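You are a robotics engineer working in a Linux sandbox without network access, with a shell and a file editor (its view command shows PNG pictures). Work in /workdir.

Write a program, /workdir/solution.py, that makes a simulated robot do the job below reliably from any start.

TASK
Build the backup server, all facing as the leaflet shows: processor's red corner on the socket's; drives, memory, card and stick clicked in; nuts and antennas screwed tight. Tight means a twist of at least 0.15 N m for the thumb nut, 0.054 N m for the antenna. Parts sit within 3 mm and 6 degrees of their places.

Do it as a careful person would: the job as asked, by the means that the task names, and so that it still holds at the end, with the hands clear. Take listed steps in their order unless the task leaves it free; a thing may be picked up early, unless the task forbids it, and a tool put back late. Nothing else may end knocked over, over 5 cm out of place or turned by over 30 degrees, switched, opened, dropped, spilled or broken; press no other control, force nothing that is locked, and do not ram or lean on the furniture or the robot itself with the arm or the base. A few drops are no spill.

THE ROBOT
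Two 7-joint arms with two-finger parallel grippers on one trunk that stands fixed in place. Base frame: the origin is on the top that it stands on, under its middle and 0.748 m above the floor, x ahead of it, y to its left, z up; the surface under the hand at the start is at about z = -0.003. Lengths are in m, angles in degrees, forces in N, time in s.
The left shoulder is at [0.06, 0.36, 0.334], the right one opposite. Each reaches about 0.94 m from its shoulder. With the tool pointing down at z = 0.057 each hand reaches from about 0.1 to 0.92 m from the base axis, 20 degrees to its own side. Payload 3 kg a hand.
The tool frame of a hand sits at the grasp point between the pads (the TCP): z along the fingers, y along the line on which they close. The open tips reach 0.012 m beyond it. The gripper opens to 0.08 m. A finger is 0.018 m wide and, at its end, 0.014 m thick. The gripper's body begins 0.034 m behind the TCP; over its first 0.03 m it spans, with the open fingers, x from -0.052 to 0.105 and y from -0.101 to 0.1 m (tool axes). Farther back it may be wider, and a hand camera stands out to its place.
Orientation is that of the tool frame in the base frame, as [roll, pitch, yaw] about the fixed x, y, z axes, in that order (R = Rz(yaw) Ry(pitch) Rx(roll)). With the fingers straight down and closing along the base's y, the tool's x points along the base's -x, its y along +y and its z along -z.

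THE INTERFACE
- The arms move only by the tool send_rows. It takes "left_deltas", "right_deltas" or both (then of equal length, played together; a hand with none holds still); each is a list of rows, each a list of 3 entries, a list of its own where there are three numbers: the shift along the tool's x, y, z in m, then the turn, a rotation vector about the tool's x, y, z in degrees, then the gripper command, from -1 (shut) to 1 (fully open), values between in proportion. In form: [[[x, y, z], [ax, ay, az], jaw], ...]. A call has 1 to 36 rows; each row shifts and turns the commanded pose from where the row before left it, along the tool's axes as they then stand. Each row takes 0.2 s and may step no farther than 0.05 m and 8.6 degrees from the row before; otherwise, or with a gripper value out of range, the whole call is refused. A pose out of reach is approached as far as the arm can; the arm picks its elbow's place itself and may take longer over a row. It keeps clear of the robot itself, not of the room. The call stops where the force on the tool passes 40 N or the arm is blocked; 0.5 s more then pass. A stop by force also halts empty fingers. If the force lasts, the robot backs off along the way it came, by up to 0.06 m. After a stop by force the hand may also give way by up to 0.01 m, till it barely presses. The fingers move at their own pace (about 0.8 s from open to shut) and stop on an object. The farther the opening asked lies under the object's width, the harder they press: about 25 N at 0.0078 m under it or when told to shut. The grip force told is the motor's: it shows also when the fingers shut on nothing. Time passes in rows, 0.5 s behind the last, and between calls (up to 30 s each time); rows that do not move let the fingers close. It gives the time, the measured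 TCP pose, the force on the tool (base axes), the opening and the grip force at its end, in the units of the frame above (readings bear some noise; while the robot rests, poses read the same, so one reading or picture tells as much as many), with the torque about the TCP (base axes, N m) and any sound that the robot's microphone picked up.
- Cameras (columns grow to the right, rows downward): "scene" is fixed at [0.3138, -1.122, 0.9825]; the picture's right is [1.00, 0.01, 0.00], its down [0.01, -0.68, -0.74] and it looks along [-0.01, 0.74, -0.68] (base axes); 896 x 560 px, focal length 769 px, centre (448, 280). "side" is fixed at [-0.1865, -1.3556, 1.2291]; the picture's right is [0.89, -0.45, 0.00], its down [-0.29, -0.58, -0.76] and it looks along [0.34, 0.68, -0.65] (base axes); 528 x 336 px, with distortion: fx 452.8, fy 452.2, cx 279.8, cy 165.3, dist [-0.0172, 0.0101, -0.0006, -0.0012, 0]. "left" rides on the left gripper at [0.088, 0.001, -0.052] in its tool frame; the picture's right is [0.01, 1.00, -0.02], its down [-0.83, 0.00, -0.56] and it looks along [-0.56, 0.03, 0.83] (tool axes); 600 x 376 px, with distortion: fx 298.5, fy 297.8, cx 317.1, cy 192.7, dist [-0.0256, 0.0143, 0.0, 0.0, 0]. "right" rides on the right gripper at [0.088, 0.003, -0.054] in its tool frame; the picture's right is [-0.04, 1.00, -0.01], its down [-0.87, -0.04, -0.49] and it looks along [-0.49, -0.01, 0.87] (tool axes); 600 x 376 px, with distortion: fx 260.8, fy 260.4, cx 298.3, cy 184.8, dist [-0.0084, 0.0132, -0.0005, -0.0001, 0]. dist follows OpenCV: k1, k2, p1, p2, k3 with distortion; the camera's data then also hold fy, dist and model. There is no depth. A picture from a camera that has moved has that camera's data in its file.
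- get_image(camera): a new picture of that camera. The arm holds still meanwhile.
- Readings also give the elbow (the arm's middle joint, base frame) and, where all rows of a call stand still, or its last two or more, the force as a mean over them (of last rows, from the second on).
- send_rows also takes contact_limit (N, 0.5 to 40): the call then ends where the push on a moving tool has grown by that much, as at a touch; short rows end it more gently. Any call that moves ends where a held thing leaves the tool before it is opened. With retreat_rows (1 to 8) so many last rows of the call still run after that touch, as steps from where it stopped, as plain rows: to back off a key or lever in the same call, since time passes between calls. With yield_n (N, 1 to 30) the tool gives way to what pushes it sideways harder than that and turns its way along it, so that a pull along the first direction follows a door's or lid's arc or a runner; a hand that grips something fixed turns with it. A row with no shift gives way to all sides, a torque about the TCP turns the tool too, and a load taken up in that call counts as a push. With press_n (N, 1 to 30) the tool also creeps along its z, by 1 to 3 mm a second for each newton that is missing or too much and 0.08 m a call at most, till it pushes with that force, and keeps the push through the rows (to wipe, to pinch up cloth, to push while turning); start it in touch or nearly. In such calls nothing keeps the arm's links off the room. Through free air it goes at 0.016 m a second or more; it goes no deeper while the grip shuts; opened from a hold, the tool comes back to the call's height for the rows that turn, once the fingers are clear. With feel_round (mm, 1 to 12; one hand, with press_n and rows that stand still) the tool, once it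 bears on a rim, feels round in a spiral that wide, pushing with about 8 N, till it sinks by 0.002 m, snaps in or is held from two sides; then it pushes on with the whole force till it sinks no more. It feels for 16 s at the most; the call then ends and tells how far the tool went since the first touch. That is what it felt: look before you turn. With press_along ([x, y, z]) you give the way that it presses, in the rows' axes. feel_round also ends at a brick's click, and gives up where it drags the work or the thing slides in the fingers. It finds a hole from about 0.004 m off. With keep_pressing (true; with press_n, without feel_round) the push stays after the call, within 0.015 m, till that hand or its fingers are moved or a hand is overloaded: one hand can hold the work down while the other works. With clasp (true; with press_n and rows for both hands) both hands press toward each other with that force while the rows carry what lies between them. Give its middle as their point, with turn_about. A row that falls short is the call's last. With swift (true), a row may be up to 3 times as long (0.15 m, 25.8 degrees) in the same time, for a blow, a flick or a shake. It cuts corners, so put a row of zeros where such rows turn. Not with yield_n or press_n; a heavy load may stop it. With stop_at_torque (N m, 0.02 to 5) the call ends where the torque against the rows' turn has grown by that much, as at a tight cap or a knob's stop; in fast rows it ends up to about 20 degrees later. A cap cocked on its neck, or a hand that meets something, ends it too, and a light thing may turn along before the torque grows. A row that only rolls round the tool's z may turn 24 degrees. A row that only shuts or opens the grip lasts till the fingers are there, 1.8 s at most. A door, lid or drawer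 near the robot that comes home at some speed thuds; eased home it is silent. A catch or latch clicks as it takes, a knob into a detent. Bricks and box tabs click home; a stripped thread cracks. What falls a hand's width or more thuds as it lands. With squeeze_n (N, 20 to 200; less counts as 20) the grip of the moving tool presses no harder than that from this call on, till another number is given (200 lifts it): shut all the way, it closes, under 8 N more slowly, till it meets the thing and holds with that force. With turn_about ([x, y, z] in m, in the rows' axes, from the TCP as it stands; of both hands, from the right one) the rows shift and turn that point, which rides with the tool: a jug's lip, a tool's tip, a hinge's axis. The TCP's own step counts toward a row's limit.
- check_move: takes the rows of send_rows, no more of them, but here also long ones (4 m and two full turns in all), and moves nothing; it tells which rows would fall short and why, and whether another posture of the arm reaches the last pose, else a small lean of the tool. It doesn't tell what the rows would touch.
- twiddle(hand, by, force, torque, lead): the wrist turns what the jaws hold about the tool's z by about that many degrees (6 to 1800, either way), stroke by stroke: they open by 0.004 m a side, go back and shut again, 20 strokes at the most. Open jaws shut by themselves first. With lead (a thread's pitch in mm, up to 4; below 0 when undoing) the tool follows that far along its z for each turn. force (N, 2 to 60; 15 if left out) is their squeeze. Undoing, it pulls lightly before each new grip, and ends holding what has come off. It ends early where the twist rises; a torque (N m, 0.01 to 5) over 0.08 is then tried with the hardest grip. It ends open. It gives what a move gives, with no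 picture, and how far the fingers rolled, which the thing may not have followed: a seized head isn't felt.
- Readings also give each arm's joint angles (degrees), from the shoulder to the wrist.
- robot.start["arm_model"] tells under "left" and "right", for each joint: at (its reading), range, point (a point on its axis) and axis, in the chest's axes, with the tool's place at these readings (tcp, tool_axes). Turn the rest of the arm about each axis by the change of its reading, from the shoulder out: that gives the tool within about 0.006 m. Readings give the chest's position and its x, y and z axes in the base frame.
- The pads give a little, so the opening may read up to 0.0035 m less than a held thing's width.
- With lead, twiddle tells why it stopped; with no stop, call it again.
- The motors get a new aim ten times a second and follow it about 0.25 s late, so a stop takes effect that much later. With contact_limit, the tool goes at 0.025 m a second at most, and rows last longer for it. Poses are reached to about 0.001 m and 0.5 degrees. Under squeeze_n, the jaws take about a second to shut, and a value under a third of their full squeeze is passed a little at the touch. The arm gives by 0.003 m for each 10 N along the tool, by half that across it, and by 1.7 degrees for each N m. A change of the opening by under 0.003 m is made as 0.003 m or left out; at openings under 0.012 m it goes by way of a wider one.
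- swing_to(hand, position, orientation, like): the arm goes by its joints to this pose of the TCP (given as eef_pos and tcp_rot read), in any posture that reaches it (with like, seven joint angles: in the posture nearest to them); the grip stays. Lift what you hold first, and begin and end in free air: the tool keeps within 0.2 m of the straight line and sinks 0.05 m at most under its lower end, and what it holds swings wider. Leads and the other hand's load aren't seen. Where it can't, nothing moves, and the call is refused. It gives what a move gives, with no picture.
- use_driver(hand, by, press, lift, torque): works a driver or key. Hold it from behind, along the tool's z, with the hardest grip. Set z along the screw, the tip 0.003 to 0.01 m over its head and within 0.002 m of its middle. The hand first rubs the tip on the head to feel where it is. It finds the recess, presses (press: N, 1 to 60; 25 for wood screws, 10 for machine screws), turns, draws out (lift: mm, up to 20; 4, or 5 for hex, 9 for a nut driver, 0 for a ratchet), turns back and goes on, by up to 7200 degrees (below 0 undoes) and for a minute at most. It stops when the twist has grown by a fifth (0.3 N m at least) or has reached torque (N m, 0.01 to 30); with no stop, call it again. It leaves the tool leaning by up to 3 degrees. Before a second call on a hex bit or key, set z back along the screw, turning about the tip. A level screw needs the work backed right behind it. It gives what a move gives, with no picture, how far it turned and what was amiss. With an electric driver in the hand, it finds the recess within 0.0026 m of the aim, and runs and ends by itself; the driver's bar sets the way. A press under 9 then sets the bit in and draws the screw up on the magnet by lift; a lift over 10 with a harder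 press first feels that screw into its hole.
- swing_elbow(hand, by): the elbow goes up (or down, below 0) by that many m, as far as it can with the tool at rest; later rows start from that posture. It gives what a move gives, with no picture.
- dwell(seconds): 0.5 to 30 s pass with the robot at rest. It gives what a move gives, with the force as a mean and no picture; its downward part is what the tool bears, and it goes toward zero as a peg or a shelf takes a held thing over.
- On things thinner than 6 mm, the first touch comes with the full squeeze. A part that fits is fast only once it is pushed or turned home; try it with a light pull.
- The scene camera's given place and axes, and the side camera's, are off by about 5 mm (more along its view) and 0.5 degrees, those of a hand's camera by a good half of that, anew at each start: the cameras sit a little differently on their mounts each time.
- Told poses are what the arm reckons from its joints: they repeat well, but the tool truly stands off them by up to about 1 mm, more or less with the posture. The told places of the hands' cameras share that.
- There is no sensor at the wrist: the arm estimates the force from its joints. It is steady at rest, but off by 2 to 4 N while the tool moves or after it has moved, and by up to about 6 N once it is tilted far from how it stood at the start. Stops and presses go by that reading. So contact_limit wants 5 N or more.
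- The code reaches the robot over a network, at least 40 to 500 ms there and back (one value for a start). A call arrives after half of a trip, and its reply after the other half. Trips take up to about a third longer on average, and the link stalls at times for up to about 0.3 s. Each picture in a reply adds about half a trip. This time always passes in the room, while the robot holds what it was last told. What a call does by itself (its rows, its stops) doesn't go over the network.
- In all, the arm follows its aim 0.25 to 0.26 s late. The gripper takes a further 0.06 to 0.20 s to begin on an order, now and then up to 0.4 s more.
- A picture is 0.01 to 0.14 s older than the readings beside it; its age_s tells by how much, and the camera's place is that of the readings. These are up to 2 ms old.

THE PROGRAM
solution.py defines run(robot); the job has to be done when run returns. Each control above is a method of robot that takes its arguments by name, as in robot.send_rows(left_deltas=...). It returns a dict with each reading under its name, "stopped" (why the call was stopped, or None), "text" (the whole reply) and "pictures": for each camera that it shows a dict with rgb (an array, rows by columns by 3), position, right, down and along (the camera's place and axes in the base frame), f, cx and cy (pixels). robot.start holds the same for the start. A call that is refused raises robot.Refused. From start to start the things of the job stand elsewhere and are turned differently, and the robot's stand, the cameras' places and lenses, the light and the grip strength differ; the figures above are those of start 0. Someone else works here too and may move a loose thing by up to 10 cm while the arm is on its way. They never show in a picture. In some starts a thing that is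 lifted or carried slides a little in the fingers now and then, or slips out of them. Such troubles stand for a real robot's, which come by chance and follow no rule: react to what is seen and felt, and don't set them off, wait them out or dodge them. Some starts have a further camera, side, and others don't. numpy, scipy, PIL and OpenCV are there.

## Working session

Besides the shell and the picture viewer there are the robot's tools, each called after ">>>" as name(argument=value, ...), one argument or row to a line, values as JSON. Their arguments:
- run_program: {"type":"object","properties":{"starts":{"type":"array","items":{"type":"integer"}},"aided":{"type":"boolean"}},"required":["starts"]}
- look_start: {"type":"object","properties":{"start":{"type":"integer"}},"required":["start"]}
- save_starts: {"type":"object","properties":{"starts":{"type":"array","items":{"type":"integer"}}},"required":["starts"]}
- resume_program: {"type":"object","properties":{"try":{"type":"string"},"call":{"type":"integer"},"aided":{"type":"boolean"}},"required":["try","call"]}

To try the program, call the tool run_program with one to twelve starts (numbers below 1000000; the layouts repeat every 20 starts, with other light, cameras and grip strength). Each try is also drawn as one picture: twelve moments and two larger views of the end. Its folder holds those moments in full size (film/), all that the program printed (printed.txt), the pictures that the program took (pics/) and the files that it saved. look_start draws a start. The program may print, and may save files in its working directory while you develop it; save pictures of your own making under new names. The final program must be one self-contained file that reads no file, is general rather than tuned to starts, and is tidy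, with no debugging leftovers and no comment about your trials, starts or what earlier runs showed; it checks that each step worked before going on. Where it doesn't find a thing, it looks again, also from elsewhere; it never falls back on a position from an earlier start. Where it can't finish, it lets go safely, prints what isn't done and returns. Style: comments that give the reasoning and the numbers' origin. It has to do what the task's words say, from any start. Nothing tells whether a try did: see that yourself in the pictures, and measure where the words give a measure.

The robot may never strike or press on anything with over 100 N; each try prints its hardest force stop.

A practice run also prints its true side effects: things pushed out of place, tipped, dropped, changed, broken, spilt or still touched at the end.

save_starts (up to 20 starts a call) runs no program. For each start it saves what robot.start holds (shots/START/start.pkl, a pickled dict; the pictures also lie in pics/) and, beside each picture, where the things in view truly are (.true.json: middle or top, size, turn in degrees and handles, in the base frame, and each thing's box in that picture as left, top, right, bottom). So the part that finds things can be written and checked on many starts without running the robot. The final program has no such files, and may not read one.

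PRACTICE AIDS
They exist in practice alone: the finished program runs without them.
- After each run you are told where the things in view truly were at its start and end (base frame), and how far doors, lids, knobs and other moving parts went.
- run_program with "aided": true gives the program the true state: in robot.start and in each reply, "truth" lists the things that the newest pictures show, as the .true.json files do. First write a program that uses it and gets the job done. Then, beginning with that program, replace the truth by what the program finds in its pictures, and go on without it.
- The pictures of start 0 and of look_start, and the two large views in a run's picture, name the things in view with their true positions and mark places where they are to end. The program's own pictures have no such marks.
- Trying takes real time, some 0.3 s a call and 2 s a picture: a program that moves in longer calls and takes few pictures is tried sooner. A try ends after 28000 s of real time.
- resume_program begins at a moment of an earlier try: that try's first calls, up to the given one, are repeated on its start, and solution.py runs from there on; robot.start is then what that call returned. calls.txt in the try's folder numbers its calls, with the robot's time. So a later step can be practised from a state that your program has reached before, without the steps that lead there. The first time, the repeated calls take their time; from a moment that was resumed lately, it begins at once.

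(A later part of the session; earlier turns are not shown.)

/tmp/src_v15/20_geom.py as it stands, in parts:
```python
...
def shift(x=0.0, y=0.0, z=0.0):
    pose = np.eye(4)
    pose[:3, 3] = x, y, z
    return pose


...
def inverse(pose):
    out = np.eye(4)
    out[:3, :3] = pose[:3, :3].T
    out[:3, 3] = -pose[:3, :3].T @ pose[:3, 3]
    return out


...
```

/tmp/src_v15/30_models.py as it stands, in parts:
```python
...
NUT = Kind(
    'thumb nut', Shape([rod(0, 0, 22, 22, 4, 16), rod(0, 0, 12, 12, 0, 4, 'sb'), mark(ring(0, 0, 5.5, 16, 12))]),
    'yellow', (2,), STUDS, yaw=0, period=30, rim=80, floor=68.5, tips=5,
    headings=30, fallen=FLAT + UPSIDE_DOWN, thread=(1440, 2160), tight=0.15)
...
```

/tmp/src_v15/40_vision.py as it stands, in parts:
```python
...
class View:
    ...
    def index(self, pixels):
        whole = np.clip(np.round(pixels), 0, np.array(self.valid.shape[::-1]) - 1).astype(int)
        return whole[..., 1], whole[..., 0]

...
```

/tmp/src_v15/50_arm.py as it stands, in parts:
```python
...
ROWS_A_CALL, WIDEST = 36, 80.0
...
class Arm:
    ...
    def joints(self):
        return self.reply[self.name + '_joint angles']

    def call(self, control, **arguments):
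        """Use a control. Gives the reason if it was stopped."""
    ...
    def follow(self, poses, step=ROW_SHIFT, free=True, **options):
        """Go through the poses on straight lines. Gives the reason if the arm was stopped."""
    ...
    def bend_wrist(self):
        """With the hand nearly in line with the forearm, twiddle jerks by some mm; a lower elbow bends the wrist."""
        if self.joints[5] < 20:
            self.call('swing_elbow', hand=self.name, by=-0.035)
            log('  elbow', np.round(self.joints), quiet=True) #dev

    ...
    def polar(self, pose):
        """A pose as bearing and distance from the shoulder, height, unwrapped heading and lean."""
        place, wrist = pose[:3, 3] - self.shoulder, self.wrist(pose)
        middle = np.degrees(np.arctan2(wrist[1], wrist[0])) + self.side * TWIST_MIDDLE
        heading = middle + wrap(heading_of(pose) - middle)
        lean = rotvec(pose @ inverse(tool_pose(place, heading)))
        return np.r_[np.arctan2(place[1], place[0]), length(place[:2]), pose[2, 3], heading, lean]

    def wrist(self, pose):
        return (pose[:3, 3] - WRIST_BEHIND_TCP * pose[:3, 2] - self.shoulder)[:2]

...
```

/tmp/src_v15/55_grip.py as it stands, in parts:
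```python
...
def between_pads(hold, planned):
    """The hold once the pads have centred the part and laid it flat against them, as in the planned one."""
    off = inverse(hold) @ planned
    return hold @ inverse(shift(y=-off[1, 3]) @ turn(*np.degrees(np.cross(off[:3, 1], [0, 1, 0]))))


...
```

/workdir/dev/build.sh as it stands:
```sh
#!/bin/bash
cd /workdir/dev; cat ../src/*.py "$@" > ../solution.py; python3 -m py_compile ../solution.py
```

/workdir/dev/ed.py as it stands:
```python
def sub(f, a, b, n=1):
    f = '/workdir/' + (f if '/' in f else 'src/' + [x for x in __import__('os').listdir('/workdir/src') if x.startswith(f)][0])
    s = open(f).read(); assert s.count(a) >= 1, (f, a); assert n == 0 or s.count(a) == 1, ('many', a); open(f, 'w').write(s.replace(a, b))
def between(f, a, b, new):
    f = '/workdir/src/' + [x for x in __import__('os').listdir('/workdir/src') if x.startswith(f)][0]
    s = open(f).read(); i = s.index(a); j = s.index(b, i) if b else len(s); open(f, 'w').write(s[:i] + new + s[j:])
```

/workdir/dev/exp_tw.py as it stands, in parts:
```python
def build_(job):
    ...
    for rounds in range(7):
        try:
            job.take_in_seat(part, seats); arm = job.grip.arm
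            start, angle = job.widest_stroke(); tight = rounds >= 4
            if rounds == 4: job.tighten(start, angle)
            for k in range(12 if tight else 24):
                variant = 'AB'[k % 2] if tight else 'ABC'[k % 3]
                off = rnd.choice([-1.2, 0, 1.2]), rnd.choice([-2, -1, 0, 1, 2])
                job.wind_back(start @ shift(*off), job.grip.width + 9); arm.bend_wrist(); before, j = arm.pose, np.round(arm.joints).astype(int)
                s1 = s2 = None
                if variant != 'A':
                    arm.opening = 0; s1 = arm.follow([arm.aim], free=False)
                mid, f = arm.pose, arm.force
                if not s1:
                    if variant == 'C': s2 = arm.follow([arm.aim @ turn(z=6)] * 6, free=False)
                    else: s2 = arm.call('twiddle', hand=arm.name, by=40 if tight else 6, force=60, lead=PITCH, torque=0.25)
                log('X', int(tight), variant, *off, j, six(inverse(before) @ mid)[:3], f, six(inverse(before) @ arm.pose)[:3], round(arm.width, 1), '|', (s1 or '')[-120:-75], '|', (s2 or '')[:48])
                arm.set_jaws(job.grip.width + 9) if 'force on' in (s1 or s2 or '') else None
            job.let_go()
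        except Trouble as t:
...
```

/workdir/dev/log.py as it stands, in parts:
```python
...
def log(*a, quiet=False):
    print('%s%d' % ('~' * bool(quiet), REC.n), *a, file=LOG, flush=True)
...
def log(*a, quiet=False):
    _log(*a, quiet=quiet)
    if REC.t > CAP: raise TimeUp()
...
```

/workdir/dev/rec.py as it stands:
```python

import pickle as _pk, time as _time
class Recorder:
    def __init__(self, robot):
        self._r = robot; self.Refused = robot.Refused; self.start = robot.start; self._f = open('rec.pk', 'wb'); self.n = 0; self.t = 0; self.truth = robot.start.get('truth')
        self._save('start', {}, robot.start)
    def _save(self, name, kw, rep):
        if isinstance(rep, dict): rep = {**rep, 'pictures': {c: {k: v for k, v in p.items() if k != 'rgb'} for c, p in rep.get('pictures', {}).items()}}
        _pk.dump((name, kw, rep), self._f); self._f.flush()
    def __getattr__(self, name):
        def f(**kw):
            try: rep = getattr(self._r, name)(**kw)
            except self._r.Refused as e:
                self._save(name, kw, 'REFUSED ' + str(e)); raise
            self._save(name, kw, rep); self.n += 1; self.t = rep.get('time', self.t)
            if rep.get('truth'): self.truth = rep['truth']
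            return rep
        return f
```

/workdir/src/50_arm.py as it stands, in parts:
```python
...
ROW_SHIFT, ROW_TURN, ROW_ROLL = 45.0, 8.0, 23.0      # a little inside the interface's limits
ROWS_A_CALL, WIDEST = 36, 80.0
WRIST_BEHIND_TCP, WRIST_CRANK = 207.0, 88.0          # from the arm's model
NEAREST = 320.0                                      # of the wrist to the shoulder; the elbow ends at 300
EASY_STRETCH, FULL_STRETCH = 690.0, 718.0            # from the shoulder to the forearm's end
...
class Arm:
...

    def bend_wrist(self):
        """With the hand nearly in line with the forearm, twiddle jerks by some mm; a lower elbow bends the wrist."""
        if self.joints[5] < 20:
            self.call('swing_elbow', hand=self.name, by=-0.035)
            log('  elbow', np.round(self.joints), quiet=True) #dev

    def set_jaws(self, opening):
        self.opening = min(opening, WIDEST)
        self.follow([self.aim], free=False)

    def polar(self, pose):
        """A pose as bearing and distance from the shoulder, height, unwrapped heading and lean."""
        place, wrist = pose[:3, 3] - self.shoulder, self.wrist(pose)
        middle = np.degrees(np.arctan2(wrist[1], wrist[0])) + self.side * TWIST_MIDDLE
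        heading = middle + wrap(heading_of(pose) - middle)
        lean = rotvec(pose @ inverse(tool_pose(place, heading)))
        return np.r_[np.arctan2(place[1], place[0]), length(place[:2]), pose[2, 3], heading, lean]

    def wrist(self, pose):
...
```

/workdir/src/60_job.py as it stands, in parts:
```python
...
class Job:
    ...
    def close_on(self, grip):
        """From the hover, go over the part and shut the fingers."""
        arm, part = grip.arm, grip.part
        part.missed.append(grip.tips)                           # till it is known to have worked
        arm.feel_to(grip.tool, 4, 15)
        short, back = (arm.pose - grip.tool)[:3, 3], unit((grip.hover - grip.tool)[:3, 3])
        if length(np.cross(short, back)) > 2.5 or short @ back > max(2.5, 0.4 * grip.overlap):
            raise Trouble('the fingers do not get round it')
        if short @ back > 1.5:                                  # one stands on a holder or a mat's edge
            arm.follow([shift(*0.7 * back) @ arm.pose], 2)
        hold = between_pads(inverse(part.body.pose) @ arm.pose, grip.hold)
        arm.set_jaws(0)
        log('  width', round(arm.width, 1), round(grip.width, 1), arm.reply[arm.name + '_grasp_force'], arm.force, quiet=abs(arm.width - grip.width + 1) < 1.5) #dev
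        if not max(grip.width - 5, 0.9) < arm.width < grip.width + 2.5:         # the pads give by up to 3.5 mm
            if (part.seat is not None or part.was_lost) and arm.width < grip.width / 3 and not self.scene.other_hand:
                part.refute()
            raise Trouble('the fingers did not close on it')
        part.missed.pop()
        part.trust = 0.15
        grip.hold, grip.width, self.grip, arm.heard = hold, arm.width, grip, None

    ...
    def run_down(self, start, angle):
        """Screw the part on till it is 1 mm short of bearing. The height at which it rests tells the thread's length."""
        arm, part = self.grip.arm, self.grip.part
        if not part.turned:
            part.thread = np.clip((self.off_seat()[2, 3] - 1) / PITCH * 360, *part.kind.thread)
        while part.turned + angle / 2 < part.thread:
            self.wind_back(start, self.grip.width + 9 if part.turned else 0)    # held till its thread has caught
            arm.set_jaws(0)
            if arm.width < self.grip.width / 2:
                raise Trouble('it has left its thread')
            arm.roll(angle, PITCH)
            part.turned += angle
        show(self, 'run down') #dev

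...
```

>>> run_program(
  starts=[302,196,312,309,290],
  aided=true,
)

```text
start 302: the program ran to its end; ended at 2151 s after 1452 calls; force stops 24, the hardest at 253 N; side effects: none; picture: runs/053_start302/film.png
truly, at the start (base frame, m): backup server middle [0.259, 0.06, 0.037], turned 0.0 degrees; processor middle [0.336, 0.231, 0.017], turned 1.0 degrees; heat sink middle [0.398, 0.361, 0.019], turned -89.0 degrees; cooling fan middle [0.484, 0.362, 0.012], turned -89.0 degrees; hard drive middle [0.237, -0.266, 0.054], turned -2.0 degrees; hard drive middle [0.285, -0.267, 0.054], turned -2.0 degrees; hard drive middle [0.333, -0.269, 0.054], turned -2.0 degrees; hard drive middle [0.381, -0.271, 0.054], turned -2.0 degrees; memory module middle [0.284, 0.374, 0.021], turned 87.0 degrees; memory module middle [0.329, 0.365, 0.021], turned 90.0 degrees; network card middle [0.236, -0.386, 0.029], turned 178.0 degrees; boot stick middle [0.321, -0.385, 0.031], turned 72.0 degrees; thumb nut middle [0.41, 0.219, 0.014], turned -160.0 degrees; antenna middle [0.428, -0.282, 0.054], turned 101.0 degrees; thumb nut middle [0.475, 0.151, 0.006], turned -122.0 degrees; antenna middle [0.449, -0.369, 0.054], turned 178.0 degrees
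truly, at the end (base frame, m): backup server middle [0.23, 0.054, 0.037], turned -1.0 degrees; processor middle [0.15, 0.02, 0.023], turned -1.0 degrees; heat sink middle [0.15, 0.02, 0.039], turned 180.0 degrees; cooling fan middle [0.151, 0.021, 0.058], turned 179.0 degrees; hard drive middle [0.237, -0.266, 0.054], turned -2.0 degrees; hard drive middle [0.285, -0.267, 0.054], turned -2.0 degrees; hard drive middle [0.333, -0.269, 0.054], turned -2.0 degrees; hard drive middle [0.381, -0.271, 0.054], turned -2.0 degrees; memory module middle [0.284, 0.374, 0.021], turned 87.0 degrees; memory module middle [0.329, 0.365, 0.021], turned 90.0 degrees; network card middle [0.236, -0.386, 0.029], turned 178.0 degrees; boot stick middle [0.321, -0.385, 0.031], turned 72.0 degrees; thumb nut middle [0.184, 0.02, 0.072], turned -136.0 degrees; antenna middle [0.428, -0.282, 0.054], turned 101.0 degrees; thumb nut middle [0.115, 0.021, 0.072], turned -2.0 degrees; antenna middle [0.449, -0.369, 0.054], turned 178.0 degrees
processor: stopped in row 4 (left hand): the held thing left the tool; the commanded pose is now the measured one
Not done: memory module, memory module, hard drive, hard drive, hard drive, hard drive, network card, boot stick, antenna, antenna, thumb nut, thumb nut, coin cell

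start 196: the program ran to its end; ended at 1925 s after 1542 calls; force stops 5, the hardest at 155 N; side effects: none; picture: runs/053_start196/film.png
truly, at the start (base frame, m): backup server middle [0.268, -0.037, 0.03], turned -11.0 degrees; coin cell middle [0.286, 0.222, 0.009], turned -173.0 degrees; processor middle [0.325, 0.184, 0.01], turned -5.0 degrees; heat sink middle [0.398, 0.308, 0.012], turned -95.0 degrees; cooling fan middle [0.483, 0.301, 0.005], turned -95.0 degrees; hard drive middle [0.224, -0.301, 0.047], turned -5.0 degrees; hard drive middle [0.272, -0.304, 0.047], turned -5.0 degrees; hard drive middle [0.301, -0.299, 0.047], turned -7.0 degrees; hard drive middle [0.352, -0.293, 0.047], turned -2.0 degrees; memory module middle [0.258, 0.333, 0.014], turned 72.0 degrees; memory module middle [0.343, 0.312, 0.014], turned 82.0 degrees; network card middle [0.218, -0.42, 0.022], turned 175.0 degrees; boot stick middle [0.305, -0.421, 0.024], turned 90.0 degrees; thumb nut middle [0.39, 0.147, 0.007], turned -104.0 degrees; antenna middle [0.415, -0.329, 0.047], turned -77.0 degrees; thumb nut middle [0.501, 0.172, 0.007], turned 66.0 degrees
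truly, at the end (base frame, m): backup server middle [0.257, -0.02, 0.03], turned -16.0 degrees; coin cell middle [0.286, 0.222, 0.009], turned -173.0 degrees; processor middle [0.171, -0.031, 0.016], turned -16.0 degrees; heat sink middle [0.17, -0.031, 0.032], turned 164.0 degrees; cooling fan middle [0.172, -0.031, 0.051], turned 164.0 degrees; hard drive middle [0.224, -0.301, 0.047], turned -5.0 degrees; hard drive middle [0.272, -0.304, 0.047], turned -5.0 degrees; hard drive middle [0.301, -0.299, 0.047], turned -7.0 degrees; hard drive middle [0.352, -0.293, 0.047], turned -2.0 degrees; memory module middle [0.258, 0.333, 0.014], turned 72.0 degrees; memory module middle [0.343, 0.312, 0.014], turned 82.0 degrees; network card middle [0.218, -0.42, 0.022], turned 175.0 degrees; boot stick middle [0.305, -0.421, 0.024], turned 90.0 degrees; thumb nut middle [0.204, -0.04, 0.066], turned 38.0 degrees; antenna middle [0.415, -0.329, 0.047], turned -77.0 degrees; thumb nut middle [0.138, -0.021, 0.065], turned 102.0 degrees
Not done: memory module, memory module, hard drive, hard drive, hard drive, hard drive, network card, boot stick, antenna, antenna, thumb nut, thumb nut, coin cell

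start 312: the program ran to its end; ended at 1984 s after 1582 calls; force stops 5, the hardest at 165 N; side effects: none; picture: runs/053_start312/film.png
truly, at the start (base frame, m): backup server middle [0.325, 0.099, 0.041], turned 18.0 degrees; coin cell middle [0.248, 0.42, 0.018], turned -9.0 degrees; processor middle [0.313, 0.35, 0.02], turned 179.0 degrees; heat sink middle [0.404, 0.478, 0.022], turned -98.0 degrees; cooling fan middle [0.496, 0.465, 0.014], turned -98.0 degrees; hard drive middle [0.215, -0.127, 0.06], turned -6.0 degrees; hard drive middle [0.266, -0.133, 0.06], turned -6.0 degrees; hard drive middle [0.317, -0.138, 0.06], turned -6.0 degrees; hard drive middle [0.344, -0.149, 0.06], turned 0.0 degrees; memory module middle [0.252, 0.505, 0.024], turned 77.0 degrees; memory module middle [0.31, 0.5, 0.024], turned 93.0 degrees; network card middle [0.203, -0.255, 0.033], turned 174.0 degrees; boot stick middle [0.259, -0.27, 0.035], turned -88.0 degrees; thumb nut middle [0.379, 0.304, 0.016], turned 99.0 degrees; antenna middle [0.426, -0.171, 0.06], turned 165.0 degrees; thumb nut middle [0.485, 0.3, 0.016], turned -20.0 degrees
truly, at the end (base frame, m): backup server middle [0.314, 0.086, 0.041], turned 22.0 degrees; coin cell middle [0.248, 0.42, 0.018], turned -9.0 degrees; processor middle [0.248, 0.019, 0.026], turned 22.0 degrees; heat sink middle [0.249, 0.02, 0.043], turned -159.0 degrees; cooling fan middle [0.249, 0.02, 0.064], turned -159.0 degrees; hard drive middle [0.215, -0.127, 0.06], turned -6.0 degrees; hard drive middle [0.266, -0.133, 0.06], turned -6.0 degrees; hard drive middle [0.317, -0.138, 0.06], turned -6.0 degrees; hard drive middle [0.344, -0.149, 0.06], turned 0.0 degrees; memory module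 middle [0.252, 0.505, 0.024], turned 77.0 degrees; memory module middle [0.31, 0.5, 0.024], turned 93.0 degrees; network card middle [0.203, -0.255, 0.033], turned 174.0 degrees; boot stick middle [0.259, -0.27, 0.035], turned -88.0 degrees; thumb nut middle [0.282, 0.033, 0.079], turned 62.0 degrees; antenna middle [0.426, -0.171, 0.06], turned 165.0 degrees; thumb nut middle [0.213, 0.006, 0.079], turned 55.0 degrees
Not done: memory module, memory module, hard drive, hard drive, hard drive, hard drive, network card, boot stick, antenna, antenna, thumb nut, thumb nut, coin cell

start 309: the program ran to its end; ended at 1996 s after 1412 calls; force stops 19, the hardest at 307 N; side effects: none; picture: runs/053_start309/film.png
truly, at the start (base frame, m): backup server middle [0.26, 0.057, 0.036], turned 13.0 degrees; coin cell middle [0.265, 0.309, 0.013], turned -7.0 degrees; processor middle [0.332, 0.26, 0.015], turned -179.0 degrees; heat sink middle [0.41, 0.391, 0.017], turned -97.0 degrees; cooling fan middle [0.502, 0.38, 0.009], turned -97.0 degrees; hard drive middle [0.207, -0.196, 0.055], turned -6.0 degrees; hard drive middle [0.244, -0.19, 0.055], turned -7.0 degrees; hard drive middle [0.331, -0.209, 0.055], turned -8.0 degrees; hard drive middle [0.362, -0.213, 0.055], turned -6.0 degrees; memory module middle [0.283, 0.391, 0.019], turned 84.0 degrees; memory module middle [0.347, 0.396, 0.019], turned 99.0 degrees; network card middle [0.196, -0.324, 0.028], turned 174.0 degrees; boot stick middle [0.245, -0.321, 0.03], turned 99.0 degrees; thumb nut middle [0.454, 0.243, 0.011], turned -92.0 degrees; antenna middle [0.419, -0.246, 0.055], turned 29.0 degrees; thumb nut middle [0.483, 0.197, 0.011], turned -178.0 degrees
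truly, at the end (base frame, m): backup server middle [0.238, 0.05, 0.036], turned 13.0 degrees; coin cell middle [0.265, 0.309, 0.013], turned -7.0 degrees; processor middle [0.163, -0.005, 0.021], turned 13.0 degrees; heat sink middle [0.163, -0.006, 0.039], turned -167.0 degrees; cooling fan middle [0.162, -0.005, 0.059], turned -167.0 degrees; hard drive middle [0.207, -0.196, 0.055], turned -6.0 degrees; hard drive middle [0.244, -0.19, 0.055], turned -7.0 degrees; hard drive middle [0.331, -0.209, 0.055], turned -8.0 degrees; hard drive middle [0.362, -0.213, 0.055], turned -6.0 degrees; memory module middle [0.283, 0.391, 0.019], turned 84.0 degrees; memory module middle [0.347, 0.396, 0.019], turned 99.0 degrees; network card middle [0.196, -0.324, 0.028], turned 174.0 degrees; boot stick middle [0.245, -0.321, 0.03], turned 99.0 degrees; thumb nut middle [0.199, 0.003, 0.074], turned -130.0 degrees; antenna middle [0.419, -0.246, 0.055], turned 29.0 degrees; thumb nut middle [0.126, -0.014, 0.073], turned -40.0 degrees
Not done: memory module, memory module, hard drive, hard drive, hard drive, hard drive, network card, boot stick, antenna, antenna, thumb nut, thumb nut, coin cell

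start 290: the program ran to its end; ended at 1944 s after 1614 calls; force stops 6, the hardest at 270 N; side effects: none; picture: runs/053_start290/film.png
truly, at the start (base frame, m): backup server middle [0.291, -0.074, 0.041], turned -31.0 degrees; coin cell middle [0.276, 0.212, 0.017], turned 174.0 degrees; processor middle [0.329, 0.177, 0.019], turned 162.0 degrees; heat sink middle [0.407, 0.311, 0.021], turned -94.0 degrees; cooling fan middle [0.501, 0.306, 0.013], turned -94.0 degrees; hard drive middle [0.213, -0.31, 0.059], turned 0.0 degrees; hard drive middle [0.285, -0.302, 0.059], turned -4.0 degrees; hard drive middle [0.316, -0.301, 0.059], turned -4.0 degrees; hard drive middle [0.389, -0.309, 0.059], turned -4.0 degrees; memory module middle [0.285, 0.324, 0.023], turned 80.0 degrees; memory module middle [0.333, 0.31, 0.023], turned 82.0 degrees; network card middle [0.228, -0.429, 0.032], turned 176.0 degrees; boot stick middle [0.278, -0.445, 0.034], turned -100.0 degrees; thumb nut middle [0.411, 0.149, 0.015], turned 119.0 degrees; antenna middle [0.445, -0.336, 0.059], turned -77.0 degrees; thumb nut middle [0.511, 0.155, 0.015], turned 83.0 degrees
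truly, at the end (base frame, m): backup server middle [0.275, -0.05, 0.041], turned -37.0 degrees; processor middle [0.182, -0.029, 0.025], turned -37.0 degrees; heat sink middle [0.183, -0.029, 0.043], turned -36.0 degrees; cooling fan middle [0.182, -0.029, 0.064], turned -36.0 degrees; hard drive middle [0.213, -0.31, 0.059], turned 0.0 degrees; hard drive middle [0.285, -0.302, 0.059], turned -4.0 degrees; hard drive middle [0.316, -0.301, 0.059], turned -4.0 degrees; hard drive middle [0.389, -0.309, 0.059], turned -4.0 degrees; memory module middle [0.285, 0.324, 0.023], turned 80.0 degrees; memory module middle [0.333, 0.31, 0.023], turned 82.0 degrees; network card middle [0.228, -0.429, 0.032], turned 176.0 degrees; boot stick middle [0.278, -0.445, 0.034], turned -100.0 degrees; thumb nut middle [0.213, -0.051, 0.079], turned 85.0 degrees; antenna middle [0.445, -0.336, 0.059], turned -77.0 degrees; thumb nut middle [0.152, -0.006, 0.078], turned -8.0 degrees; antenna middle [0.461, -0.418, 0.059], turned 176.0 degrees
Not done: memory module, memory module, hard drive, hard drive, hard drive, hard drive, network card, boot stick, antenna, antenna, thumb nut, thumb nut, coin cell
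```

```bash
cd /workdir && cat > dev/twz.py <<'E'
import glob, sys, numpy as np
np.set_printoptions(precision=1, suppress=True, linewidth=200)
V = sys.argv[2]; A = []
for run in sorted(glob.glob('/workdir/runs/%s_*' % sys.argv[1])):
    for l in open(run + '/log.txt'):
        w = l.split()
        if w[1:2] == ['Y']: A.append([int(run.split('start')[1]), w[2], w[3], V.index(w[4]), *w[5:]])
A = np.array(A, float)   # 0 run 1 round 2 bent 3 variant 4 off 5 dy 6 F 7 F2 8 dt 9 g 10 w 11 twist 12.. joints
F = A[:, 6:8].max(1)
def line(name, m): print(name, 'n', m.sum(), '>40:', (F[m] > 0).sum(), '>100:', (F[m] > 100).sum(), 'dt', np.median(A[m, 8]), 'g', np.median(A[m, 9]), '|dy|', np.median(abs(A[m, 5])))
for v in range(len(V)):
    for b in (0, 1): line(V[v] + ' bent%d' % b, (A[:, 3] == v) & (A[:, 2] == b))
for o in (1, 2): line('off%d' % o, abs(A[:, 4]) == o)
for r in sorted(set(A[:, 0])):
    for k in sorted(set(A[:, 1])):
        for b in (0, 1):
            m = (A[:, 0] == r) & (A[:, 1] == k) & (A[:, 2] == b)
            if m.any() and F[m].any(): print(int(r), int(k), b, m.sum(), np.median(A[m, 11:], axis=0).astype(int), [(V[int(a[3])], int(a[4]), int(f)) for a, f in zip(A[m], F[m]) if f])
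for lo, hi in ((0, 20), (20, 35), (35, 45), (45, 55), (55, 65), (65, 180)): line('j5 %d' % lo, (abs(A[:, 16]) >= lo) & (abs(A[:, 16]) < hi))
E
python3 dev/twz.py 053 PST 2>&1 | grep -v -i -E "warn|ret|_methods"
```

```text
P bent0 n 180 >40: 9 >100: 0 dt 1.1 g 34.05 |dy| 1.0
P bent1 n 121 >40: 15 >100: 12 dt 1.1 g 33.2 |dy| 1.0
S bent0 n 180 >40: 0 >100: 0 dt 1.4 g 17.7 |dy| 1.3
S bent1 n 110 >40: 0 >100: 0 dt 1.4 g 17.8 |dy| 1.4
T bent0 n 180 >40: 9 >100: 0 dt 2.1 g 33.95 |dy| 1.1
T bent1 n 110 >40: 6 >100: 4 dt 2.0 g 31.5 |dy| 1.15
off1 n 283 >40: 4 >100: 2 dt 1.4 g 30.9 |dy| 0.8
off2 n 598 >40: 35 >100: 14 dt 1.4 g 31.0 |dy| 1.4
196 0 1 3 [-45   8  28  60 148 -57  29 -50] [('T', 2, 141)]
196 3 1 18 [ 69   8  26  60 150 -55  27  63] [('P', -2, 125)]
196 5 1 7 [-82   5  26  62 152 -58  27 -87] [('P', 1, 155)]
290 0 1 6 [ 90   2  25  64 149 -52  29  81] [('T', -2, 270)]
290 1 1 18 [ 90 150  25 -65 150  52  29   8] [('P', -2, 61)]
290 2 0 18 [ 90 136  15 -54 153  36  22  19] [('P', -2, 40), ('P', -2, 56)]
290 4 1 18 [ 90  -6  24  70 154 -54  29  83] [('P', -2, 202)]
302 0 0 18 [ 49  69   7   7 158  -4  15 -91] [('P', -2, 40), ('T', -2, 40)]
302 0 1 16 [ 49  -1  26  67 154 -58  28 -53] [('P', -2, 162)]
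302 1 1 4 [ 111   -1   24   67  155  -57   26 -116] [('P', -2, 203)]
302 2 0 18 [ -1  29   8  45 161 -22  14 -31] [('T', 2, 92), ('T', 1, 44)]
302 2 1 1 [ -1  -6  26  71 157 -62  28  -3] [('P', 2, 96)]
302 3 0 18 [-33  96   4 -16 164   5  12 -81] [('P', 2, 68)]
302 3 1 1 [-33  -6  24  72 158 -60  27 -36] [('P', 2, 253)]
302 4 0 18 [-33  81   4  -1 164   0  12 -79] [('P', 2, 53)]
302 4 1 1 [-34  -7  24  73 159 -61  26 -36] [('P', 2, 131)]
302 5 0 18 [-34  81   3  -1 165   0  12 -79] [('P', 2, 53)]
302 5 1 1 [-34  -8  24  74 160 -61  26 -37] [('P', 2, 221)]
309 0 0 18 [-26  58   5  18 161  -6  14 -66] [('T', 2, 45), ('P', 2, 46), ('T', 2, 42)]
309 0 1 3 [-26  -6  24  71 157 -59  27 -29] [('T', 2, 178)]
309 1 1 4 [ 57  -7  27  72 156 -61  29 -60] [('P', -2, 177)]
309 2 0 18 [ 60  39   5  36 163 -12  14 -96] [('P', -2, 94), ('T', -2, 75), ('T', -1, 61), ('T', -2, 56)]
309 2 1 4 [ 60  -9  24  73 158 -60  27 -62] [('P', -2, 307)]
309 3 0 18 [  62   59    2   18  165   -4   12 -104] [('P', -2, 56), ('T', -2, 51)]
309 3 1 4 [ 62 -13  24  76 160 -62  27 -64] [('P', -2, 227)]
309 5 1 12 [100  -1  26  69 154 -58  29  95] [('T', -1, 168)]
312 3 1 4 [ 90 -10  26  67 151 -54  29 -97] [('P', -2, 165)]
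312 4 1 18 [ 90 -11  25  67 152 -54  28 -98] [('P', -2, 40), ('T', -2, 71), ('T', -2, 47)]
j5 0 n 504 >40: 14 >100: 0 dt 1.4 g 31.0 |dy| 1.1
j5 20 n 37 >40: 2 >100: 0 dt 1.5 g 34.1 |dy| 1.1
j5 35 n 17 >40: 2 >100: 0 dt 1.6 g 42.7 |dy| 1.1
j5 45 n 107 >40: 6 >100: 2 dt 1.4 g 30.8 |dy| 1.2
j5 55 n 216 >40: 15 >100: 14 dt 1.4 g 30.9 |dy| 1.2
j5 65 n 0 >40: 0 >100: 0 dt nan g nan |dy| nan
```

```bash
cd /workdir && python3 - <<'E'
exec(open('/workdir/dev/ed.py').read())
between('50', "    def bend_wrist(self):", "    def polar(self", '''    def bend_wrist(self):
        """With the hand nearly in line with the forearm, twiddle jerks by some mm; a lower elbow bends the wrist.

        It is lowered only a little, as the forearm twists with it, and a twisted arm chatters sooner.
        """
        if self.joints[5] < 16.5:
            self.call('swing_elbow', hand=self.name, by=-0.012)
            log('  elbow', np.round(self.joints), quiet=True) #dev

    def set_jaws(self, opening, squeeze=FULL_SQUEEZE):
        self.opening = min(opening, WIDEST)
        self.follow([self.aim], free=False, squeeze_n=squeeze)

    def shut_gently(self):
        """For a thing that is fixed: jaws that meet it off centre at their full pace set the arm chattering."""
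        self.set_jaws(0, LEAST_SQUEEZE)

''')
sub('50', "ROWS_A_CALL, WIDEST = 36, 80.0\n", "ROWS_A_CALL, WIDEST = 36, 80.0\nLEAST_SQUEEZE, FULL_SQUEEZE = 20, 200                # the ends of squeeze_n's range\n")
sub('60', """        hold = between_pads(inverse(part.body.pose) @ arm.pose, grip.hold)
        arm.set_jaws(0)
""", """        hold = between_pads(inverse(part.body.pose) @ arm.pose, grip.hold)
        if part.seat is not None:
            arm.shut_gently()
        arm.set_jaws(0)
""")
sub('60', """# held till its thread has caught
            arm.set_jaws(0)
""", """# held till its thread has caught
            arm.shut_gently()
""")
sub('60', """            arm.bend_wrist()
""", """            arm.bend_wrist()
            arm.shut_gently()
            arm.set_jaws(0)
""")
E
cat > dev/exp_tw3.py <<'E'

CAP = 3600
_tighten = Job.tighten
def tighten_(job, start, angle):
    sure = _tighten(job, start, angle); arm = job.grip.arm
    if job.grip.part.kind is NUT and arm.joints[3] > 146:
        for k in range(4):
            log('  STRESS', k, np.round(arm.joints))
            _tighten(job, start @ shift(y=1.6 * (-1) ** k), angle)
            start = start @ shift(y=0.3 * (inverse(start) @ arm.pose)[1, 3])
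    return sure
Job.tighten = tighten_
E
bash dev/build.sh rec.py log.py exp_tw3.py; cp -r src /tmp/src_v16
```

```text
(no output)
```

>>> run_program(
  starts=[322,329,336,332,330,335,323,325],
  aided=true,
)

```text
start 322: the program ran to its end; ended at 3623 s after 1770 calls; force stops 0; side effects: the hand isn't clear of server antenna1; picture: runs/054_start322/film.png
truly, at the start (base frame, m): backup server middle [0.259, 0.059, 0.037], turned 0.0 degrees; coin cell middle [0.286, 0.266, 0.015], turned 3.0 degrees; processor middle [0.337, 0.231, 0.017], turned 1.0 degrees; heat sink middle [0.398, 0.361, 0.019], turned -89.0 degrees; cooling fan middle [0.484, 0.362, 0.012], turned -89.0 degrees; hard drive middle [0.237, -0.266, 0.054], turned -2.0 degrees; hard drive middle [0.285, -0.268, 0.054], turned -2.0 degrees; hard drive middle [0.333, -0.269, 0.054], turned -2.0 degrees; hard drive middle [0.381, -0.271, 0.054], turned -2.0 degrees; memory module middle [0.284, 0.373, 0.021], turned 87.0 degrees; memory module middle [0.329, 0.365, 0.021], turned 90.0 degrees; network card middle [0.236, -0.386, 0.029], turned 178.0 degrees; boot stick middle [0.321, -0.385, 0.031], turned 72.0 degrees; thumb nut middle [0.41, 0.219, 0.014], turned -160.0 degrees; antenna middle [0.428, -0.282, 0.054], turned 101.0 degrees; thumb nut middle [0.475, 0.151, 0.006], turned -122.0 degrees
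truly, at the end (base frame, m): backup server middle [0.257, 0.058, 0.037], turned 1.0 degrees; processor middle [0.179, 0.022, 0.023], turned 1.0 degrees; heat sink middle [0.179, 0.022, 0.039], turned -179.0 degrees; cooling fan middle [0.177, 0.021, 0.058], turned -179.0 degrees; hard drive middle [0.37, 0.057, 0.068], turned 2.0 degrees; hard drive middle [0.29, 0.055, 0.066], turned 1.0 degrees; hard drive middle [0.317, 0.056, 0.066], turned 1.0 degrees; hard drive middle [0.344, 0.056, 0.066], turned 1.0 degrees; memory module middle [0.176, 0.108, 0.034], turned 1.0 degrees; memory module middle [0.177, 0.079, 0.034], turned 1.0 degrees; network card middle [0.246, 0.096, 0.041], turned 1.0 degrees; boot stick middle [0.332, -0.003, 0.043], turned -179.0 degrees; thumb nut middle [0.213, 0.023, 0.072], turned -62.0 degrees; antenna middle [0.29, 0.124, 0.075], turned 102.0 degrees; thumb nut middle [0.144, 0.021, 0.07], turned 6.0 degrees; antenna middle [0.367, 0.126, 0.075], turned 165.0 degrees
network card: stopped in row 19 (left hand): the held thing left the tool; the commanded pose is now the measured one
network card: stopped in row 13 (right hand): the held thing left the tool; the commanded pose is now the measured one
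heat sink: stopped in row 6 (left hand): the held thing left the tool; the commanded pose is now the measured one
cooling fan: stopped in row 3 (left hand): the held thing left the tool; the commanded pose is now the measured one
antenna: stopped in row 21 (right hand): the held thing left the tool; the commanded pose is now the measured one
TIME UP

start 329: the program ran to its end; ended at 2488 s after 1408 calls; force stops 1, the hardest at 40 N; side effects: none; picture: runs/054_start329/film.png
truly, at the start (base frame, m): backup server middle [0.26, 0.057, 0.036], turned 13.0 degrees; coin cell middle [0.265, 0.309, 0.013], turned -7.0 degrees; processor middle [0.332, 0.26, 0.015], turned -179.0 degrees; heat sink middle [0.41, 0.391, 0.017], turned -97.0 degrees; cooling fan middle [0.502, 0.38, 0.009], turned -97.0 degrees; hard drive middle [0.207, -0.196, 0.055], turned -6.0 degrees; hard drive middle [0.244, -0.19, 0.055], turned -7.0 degrees; hard drive middle [0.331, -0.209, 0.055], turned -8.0 degrees; hard drive middle [0.362, -0.213, 0.055], turned -6.0 degrees; memory module middle [0.283, 0.391, 0.019], turned 84.0 degrees; memory module middle [0.347, 0.396, 0.019], turned 99.0 degrees; network card middle [0.196, -0.324, 0.028], turned 174.0 degrees; boot stick middle [0.245, -0.321, 0.03], turned 99.0 degrees; thumb nut middle [0.454, 0.243, 0.011], turned -92.0 degrees; antenna middle [0.419, -0.246, 0.055], turned 29.0 degrees; thumb nut middle [0.483, 0.197, 0.011], turned -178.0 degrees
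truly, at the end (base frame, m): backup server middle [0.26, 0.056, 0.036], turned 14.0 degrees; coin cell middle [0.261, 0.002, 0.027], turned 14.0 degrees; processor middle [0.186, 0.0, 0.021], turned 14.0 degrees; heat sink middle [0.186, -0.001, 0.038], turned -166.0 degrees; cooling fan middle [0.186, -0.001, 0.059], turned -166.0 degrees; hard drive middle [0.38, 0.08, 0.068], turned 13.0 degrees; hard drive middle [0.352, 0.074, 0.068], turned 14.0 degrees; hard drive middle [0.295, 0.06, 0.068], turned 14.0 degrees; hard drive middle [0.323, 0.067, 0.068], turned 14.0 degrees; memory module middle [0.164, 0.09, 0.033], turned 14.0 degrees; memory module middle [0.171, 0.06, 0.033], turned -166.0 degrees; network card middle [0.24, 0.093, 0.042], turned 14.0 degrees; boot stick middle [0.352, 0.008, 0.043], turned 14.0 degrees; thumb nut middle [0.222, 0.008, 0.074], turned -141.0 degrees; antenna middle [0.28, 0.133, 0.077], turned -121.0 degrees; thumb nut middle [0.149, -0.009, 0.073], turned -12.0 degrees
memory module: it is not home
memory module: it is not home
memory module: it is not home
memory module: it is not home
heat sink: it was moved
The server is built.

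start 336: the program ran to its end; ended at 2758 s after 1317 calls; force stops 2, the hardest at 46 N; side effects: none; picture: runs/054_start336/film.png
truly, at the start (base frame, m): backup server middle [0.268, -0.037, 0.03], turned -12.0 degrees; coin cell middle [0.286, 0.222, 0.009], turned -173.0 degrees; processor middle [0.325, 0.184, 0.01], turned -5.0 degrees; heat sink middle [0.398, 0.307, 0.012], turned -95.0 degrees; cooling fan middle [0.484, 0.3, 0.005], turned -95.0 degrees; hard drive middle [0.224, -0.301, 0.047], turned -5.0 degrees; hard drive middle [0.272, -0.304, 0.047], turned -5.0 degrees; hard drive middle [0.301, -0.299, 0.047], turned -7.0 degrees; hard drive middle [0.352, -0.293, 0.047], turned -2.0 degrees; memory module middle [0.258, 0.333, 0.014], turned 72.0 degrees; memory module middle [0.343, 0.312, 0.014], turned 82.0 degrees; network card middle [0.217, -0.42, 0.022], turned 175.0 degrees; boot stick middle [0.304, -0.421, 0.024], turned 90.0 degrees; thumb nut middle [0.39, 0.147, 0.007], turned -104.0 degrees; antenna middle [0.415, -0.33, 0.047], turned -77.0 degrees; thumb nut middle [0.501, 0.171, 0.007], turned 66.0 degrees
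truly, at the end (base frame, m): backup server middle [0.266, -0.036, 0.03], turned -13.0 degrees; coin cell middle [0.245, -0.08, 0.021], turned 168.0 degrees; processor middle [0.182, -0.052, 0.016], turned -12.0 degrees; heat sink middle [0.181, -0.053, 0.032], turned 167.0 degrees; cooling fan middle [0.182, -0.052, 0.051], turned 167.0 degrees; hard drive middle [0.376, -0.064, 0.059], turned -13.0 degrees; hard drive middle [0.35, -0.058, 0.059], turned -12.0 degrees; hard drive middle [0.323, -0.052, 0.059], turned -13.0 degrees; hard drive middle [0.297, -0.047, 0.059], turned -13.0 degrees; memory module middle [0.2, 0.032, 0.027], turned -13.0 degrees; memory module middle [0.194, 0.004, 0.028], turned -12.0 degrees; network card middle [0.265, 0.004, 0.035], turned -13.0 degrees; boot stick middle [0.324, -0.113, 0.036], turned -12.0 degrees; thumb nut middle [0.215, -0.06, 0.065], turned 20.0 degrees; antenna middle [0.314, 0.02, 0.068], turned 144.0 degrees; thumb nut middle [0.148, -0.045, 0.065], turned 92.0 degrees
heat sink: it is not home
boot stick: stopped in row 19 (right hand): the held thing left the tool; the commanded pose is now the measured one
The server is built.

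start 332: the program ran to its end; ended at 2162 s after 1019 calls; force stops 1, the hardest at 81 N; side effects: none; picture: runs/054_start332/film.png
truly, at the start (base frame, m): backup server middle [0.325, 0.099, 0.041], turned 18.0 degrees; coin cell middle [0.248, 0.42, 0.018], turned -9.0 degrees; processor middle [0.313, 0.35, 0.02], turned 179.0 degrees; heat sink middle [0.404, 0.478, 0.022], turned -98.0 degrees; cooling fan middle [0.496, 0.465, 0.014], turned -98.0 degrees; hard drive middle [0.215, -0.127, 0.06], turned -6.0 degrees; hard drive middle [0.266, -0.133, 0.06], turned -6.0 degrees; hard drive middle [0.317, -0.138, 0.06], turned -6.0 degrees; hard drive middle [0.344, -0.149, 0.06], turned 0.0 degrees; memory module middle [0.252, 0.505, 0.024], turned 77.0 degrees; memory module middle [0.31, 0.5, 0.024], turned 93.0 degrees; network card middle [0.203, -0.255, 0.033], turned 174.0 degrees; boot stick middle [0.259, -0.27, 0.035], turned -88.0 degrees; thumb nut middle [0.379, 0.304, 0.016], turned 99.0 degrees; antenna middle [0.426, -0.171, 0.06], turned 165.0 degrees; thumb nut middle [0.485, 0.3, 0.016], turned -20.0 degrees
truly, at the end (base frame, m): backup server middle [0.32, 0.102, 0.041], turned 16.0 degrees; coin cell middle [0.323, 0.048, 0.032], turned -164.0 degrees; processor middle [0.248, 0.043, 0.026], turned 17.0 degrees; heat sink middle [0.249, 0.042, 0.043], turned -164.0 degrees; cooling fan middle [0.249, 0.042, 0.064], turned -164.0 degrees; hard drive middle [0.355, 0.108, 0.073], turned 16.0 degrees; hard drive middle [0.383, 0.116, 0.073], turned 16.0 degrees; hard drive middle [0.411, 0.124, 0.073], turned 16.0 degrees; hard drive middle [0.438, 0.132, 0.073], turned 16.0 degrees; memory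 module middle [0.222, 0.131, 0.039], turned 16.0 degrees; memory module middle [0.231, 0.102, 0.038], turned 16.0 degrees; network card middle [0.298, 0.138, 0.047], turned 17.0 degrees; boot stick middle [0.415, 0.058, 0.049], turned -163.0 degrees; thumb nut middle [0.284, 0.053, 0.078], turned -6.0 degrees; antenna middle [0.336, 0.18, 0.082], turned -14.0 degrees; thumb nut middle [0.213, 0.032, 0.078], turned -160.0 degrees
thumb nut: the force on the tool passed its limit at 81 N (the readings are from after the stop); the commanded pose is now the measured one
The server is built.

start 330: the program ran to its end; ended at 1874 s after 959 calls; force stops 0; side effects: none; picture: runs/054_start330/film.png
truly, at the start (base frame, m): backup server middle [0.291, -0.074, 0.041], turned -31.0 degrees; coin cell middle [0.276, 0.212, 0.017], turned 174.0 degrees; processor middle [0.329, 0.177, 0.019], turned 162.0 degrees; heat sink middle [0.407, 0.311, 0.021], turned -94.0 degrees; cooling fan middle [0.501, 0.306, 0.013], turned -94.0 degrees; hard drive middle [0.213, -0.31, 0.059], turned 0.0 degrees; hard drive middle [0.285, -0.302, 0.059], turned -4.0 degrees; hard drive middle [0.316, -0.301, 0.059], turned -4.0 degrees; hard drive middle [0.389, -0.309, 0.059], turned -4.0 degrees; memory module middle [0.285, 0.324, 0.023], turned 80.0 degrees; memory module middle [0.333, 0.31, 0.023], turned 82.0 degrees; network card middle [0.228, -0.429, 0.032], turned 176.0 degrees; boot stick middle [0.278, -0.445, 0.034], turned -100.0 degrees; thumb nut middle [0.411, 0.149, 0.015], turned 119.0 degrees; antenna middle [0.445, -0.336, 0.059], turned -77.0 degrees; thumb nut middle [0.511, 0.155, 0.015], turned 83.0 degrees
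truly, at the end (base frame, m): backup server middle [0.291, -0.073, 0.041], turned -32.0 degrees; coin cell middle [0.253, -0.111, 0.031], turned 149.0 degrees; processor middle [0.197, -0.06, 0.025], turned -31.0 degrees; heat sink middle [0.197, -0.059, 0.043], turned -31.0 degrees; cooling fan middle [0.197, -0.06, 0.064], turned -31.0 degrees; hard drive middle [0.319, -0.095, 0.073], turned -32.0 degrees; hard drive middle [0.343, -0.11, 0.073], turned -32.0 degrees; hard drive middle [0.368, -0.126, 0.073], turned -32.0 degrees; hard drive middle [0.393, -0.141, 0.073], turned -32.0 degrees; memory module middle [0.246, 0.021, 0.037], turned -32.0 degrees; memory module middle [0.23, -0.006, 0.038], turned -32.0 degrees; network card middle [0.303, -0.031, 0.045], turned -32.0 degrees; boot stick middle [0.322, -0.173, 0.048], turned -32.0 degrees; thumb nut middle [0.229, -0.079, 0.078], turned -160.0 degrees; antenna middle [0.36, -0.032, 0.082], turned 87.0 degrees; thumb nut middle [0.165, -0.04, 0.078], turned -12.0 degrees
The server is built.

start 335: the program ran to its end; ended at 3159 s after 1533 calls; force stops 6, the hardest at 55 N; side effects: none; picture: runs/054_start335/film.png
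truly, at the start (base frame, m): backup server middle [0.303, 0.013, 0.033], turned 173.0 degrees; coin cell middle [0.289, 0.188, 0.012], turned -17.0 degrees; processor middle [0.348, 0.173, 0.013], turned 0.0 degrees; heat sink middle [0.416, 0.299, 0.015], turned -93.0 degrees; cooling fan middle [0.504, 0.295, 0.008], turned -93.0 degrees; hard drive middle [0.236, -0.318, 0.051], turned -4.0 degrees; hard drive middle [0.277, -0.32, 0.051], turned 12.0 degrees; hard drive middle [0.349, -0.317, 0.051], turned -3.0 degrees; hard drive middle [0.412, -0.322, 0.051], turned -2.0 degrees; memory module middle [0.29, 0.31, 0.017], turned 88.0 degrees; memory module middle [0.323, 0.295, 0.017], turned 103.0 degrees; network card middle [0.262, -0.427, 0.025], turned 163.0 degrees; boot stick middle [0.339, -0.432, 0.027], turned 81.0 degrees; thumb nut middle [0.393, 0.148, 0.01], turned -178.0 degrees; antenna middle [0.453, -0.31, 0.051], turned -45.0 degrees; thumb nut middle [0.466, 0.168, 0.01], turned 172.0 degrees
truly, at the end (base frame, m): backup server middle [0.304, 0.014, 0.033], turned 174.0 degrees; processor middle [0.388, 0.04, 0.019], turned 174.0 degrees; heat sink middle [0.388, 0.041, 0.035], turned -6.0 degrees; cooling fan middle [0.389, 0.041, 0.055], turned -6.0 degrees; hard drive middle [0.271, 0.022, 0.063], turned 174.0 degrees; hard drive middle [0.217, 0.028, 0.063], turned 174.0 degrees; hard drive middle [0.244, 0.025, 0.063], turned 174.0 degrees; hard drive middle [0.19, 0.031, 0.063], turned 174.0 degrees; memory module middle [0.378, -0.047, 0.031], turned -6.0 degrees; memory module middle [0.382, -0.018, 0.03], turned -6.0 degrees; network card middle [0.31, -0.026, 0.038], turned 174.0 degrees; thumb nut middle [0.353, 0.044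, 0.069], turned -164.0 degrees; antenna middle [0.262, -0.048, 0.072], turned -96.0 degrees; thumb nut middle [0.423, 0.036, 0.068], turned -69.0 degrees; antenna middle [0.184, -0.039, 0.072], turned 159.0 degrees
boot stick: stopped in row 32 (right hand): the held thing left the tool; the commanded pose is now the measured one
hard drive: stopped in row 5 (right hand): the force on the tool passed its limit at 55 N (the readings are from after the stop); the commanded pose is now the measured one
hard drive: stopped in row 5 (right hand): the force on the tool passed its limit at 52 N (the readings are from after the stop); the commanded pose is now the measured one
hard drive: stopped in row 5 (right hand): the force on the tool passed its limit at 53 N (the readings are from after the stop); the commanded pose is now the measured one
hard drive: stopped in row 6 (left hand): the force on the tool passed its limit at 49 N (the readings are from after the stop); the commanded pose is now the measured one
hard drive: stopped in row 6 (left hand): the force on the tool passed its limit at 49 N (the readings are from after the stop); the commanded pose is now the measured one
hard drive: stopped in row 6 (left hand): the force on the tool passed its limit at 55 N (the readings are from after the stop); the commanded pose is now the measured one
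hard drive: the fingers do not get round it
The server is built.

start 323: the program ran to its end; ended at 2176 s after 1225 calls; force stops 1, the hardest at 78 N; side effects: none; picture: runs/054_start323/film.png
truly, at the start (base frame, m): backup server middle [0.297, -0.071, 0.03], turned -26.0 degrees; coin cell middle [0.222, 0.245, 0.009], turned 176.0 degrees; processor middle [0.299, 0.206, 0.01], turned 173.0 degrees; heat sink middle [0.357, 0.335, 0.012], turned -89.0 degrees; cooling fan middle [0.444, 0.336, 0.005], turned -89.0 degrees; hard drive middle [0.241, -0.289, 0.047], turned 0.0 degrees; hard drive middle [0.289, -0.289, 0.047], turned 0.0 degrees; hard drive middle [0.337, -0.289, 0.047], turned 0.0 degrees; hard drive middle [0.385, -0.289, 0.047], turned 0.0 degrees; memory module middle [0.246, 0.323, 0.014], turned 90.0 degrees; memory module middle [0.292, 0.349, 0.014], turned 95.0 degrees; network card middle [0.244, -0.409, 0.022], turned -180.0 degrees; boot stick middle [0.322, -0.41, 0.024], turned -112.0 degrees; thumb nut middle [0.441, 0.151, -0.001], turned 116.0 degrees; antenna middle [0.458, -0.298, 0.047], turned -68.0 degrees; thumb nut middle [0.375, 0.189, 0.007], turned 172.0 degrees
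truly, at the end (base frame, m): backup server middle [0.295, -0.07, 0.03], turned -27.0 degrees; processor middle [0.209, -0.064, 0.016], turned -27.0 degrees; heat sink middle [0.209, -0.064, 0.032], turned -28.0 degrees; cooling fan middle [0.207, -0.064, 0.051], turned -28.0 degrees; hard drive middle [0.322, -0.088, 0.06], turned -27.0 degrees; hard drive middle [0.346, -0.101, 0.06], turned -28.0 degrees; hard drive middle [0.37, -0.113, 0.06], turned -28.0 degrees; hard drive middle [0.394, -0.125, 0.06], turned -28.0 degrees; memory module middle [0.248, 0.013, 0.028], turned -28.0 degrees; memory module middle [0.235, -0.012, 0.027], turned -27.0 degrees; network card middle [0.304, -0.031, 0.035], turned -28.0 degrees; boot stick middle [0.331, -0.16, 0.037], turned -28.0 degrees; thumb nut middle [0.177, -0.048, 0.064], turned -112.0 degrees; antenna middle [0.424, -0.063, 0.068], turned -167.0 degrees; thumb nut middle [0.239, -0.08, 0.065], turned -8.0 degrees; antenna middle [0.356, -0.028, 0.068], turned 109.0 degrees
cooling fan: stopped in row 5 (left hand): the held thing left the tool; the commanded pose is now the measured one
thumb nut: stopped in row 24 (left hand): the held thing left the tool; the commanded pose is now the measured one
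hard drive: stopped in row 1 (right hand): the held thing left the tool; the commanded pose is now the measured one
The server is built.

start 325: the program ran to its end; ended at 1771 s after 932 calls; force stops 0; side effects: none; picture: runs/054_start325/film.png
truly, at the start (base frame, m): backup server middle [0.335, -0.01, 0.028], turned 175.0 degrees; coin cell middle [0.266, 0.206, 0.007], turned -15.0 degrees; processor middle [0.307, 0.156, 0.009], turned -165.0 degrees; heat sink middle [0.385, 0.274, 0.011], turned -97.0 degrees; cooling fan middle [0.468, 0.265, 0.003], turned -97.0 degrees; hard drive middle [0.217, -0.336, 0.044], turned -4.0 degrees; hard drive middle [0.263, -0.339, 0.044], turned -4.0 degrees; hard drive middle [0.309, -0.342, 0.044], turned -4.0 degrees; hard drive middle [0.356, -0.345, 0.044], turned -4.0 degrees; memory module middle [0.25, 0.308, 0.013], turned 83.0 degrees; memory module middle [0.296, 0.299, 0.013], turned 91.0 degrees; network card middle [0.212, -0.452, 0.02], turned 176.0 degrees; boot stick middle [0.295, -0.439, 0.022], turned 76.0 degrees; thumb nut middle [0.362, 0.142, 0.005], turned 144.0 degrees; antenna middle [0.446, -0.35, 0.044], turned 127.0 degrees; thumb nut middle [0.385, 0.109, 0.005], turned -51.0 degrees
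truly, at the end (base frame, m): backup server middle [0.334, -0.007, 0.028], turned 176.0 degrees; coin cell middle [0.349, 0.038, 0.019], turned -4.0 degrees; processor middle [0.414, 0.021, 0.014], turned 176.0 degrees; heat sink middle [0.414, 0.021, 0.03], turned -5.0 degrees; cooling fan middle [0.415, 0.021, 0.048], turned -5.0 degrees; hard drive middle [0.303, -0.001, 0.057], turned 176.0 degrees; hard drive middle [0.277, 0.001, 0.057], turned 176.0 degrees; hard drive middle [0.251, 0.003, 0.057], turned 176.0 degrees; hard drive middle [0.225, 0.005, 0.057], turned 175.0 degrees; memory module middle [0.408, -0.063, 0.025], turned -4.0 degrees; memory module middle [0.41, -0.035, 0.025], turned -4.0 degrees; network card middle [0.342, -0.045, 0.032], turned 175.0 degrees; boot stick middle [0.269, 0.06, 0.034], turned -4.0 degrees; thumb nut middle [0.381, 0.023, 0.062], turned 80.0 degrees; antenna middle [0.222, -0.062, 0.065], turned -28.0 degrees; thumb nut middle [0.447, 0.018, 0.061], turned 11.0 degrees
The server is built.
```

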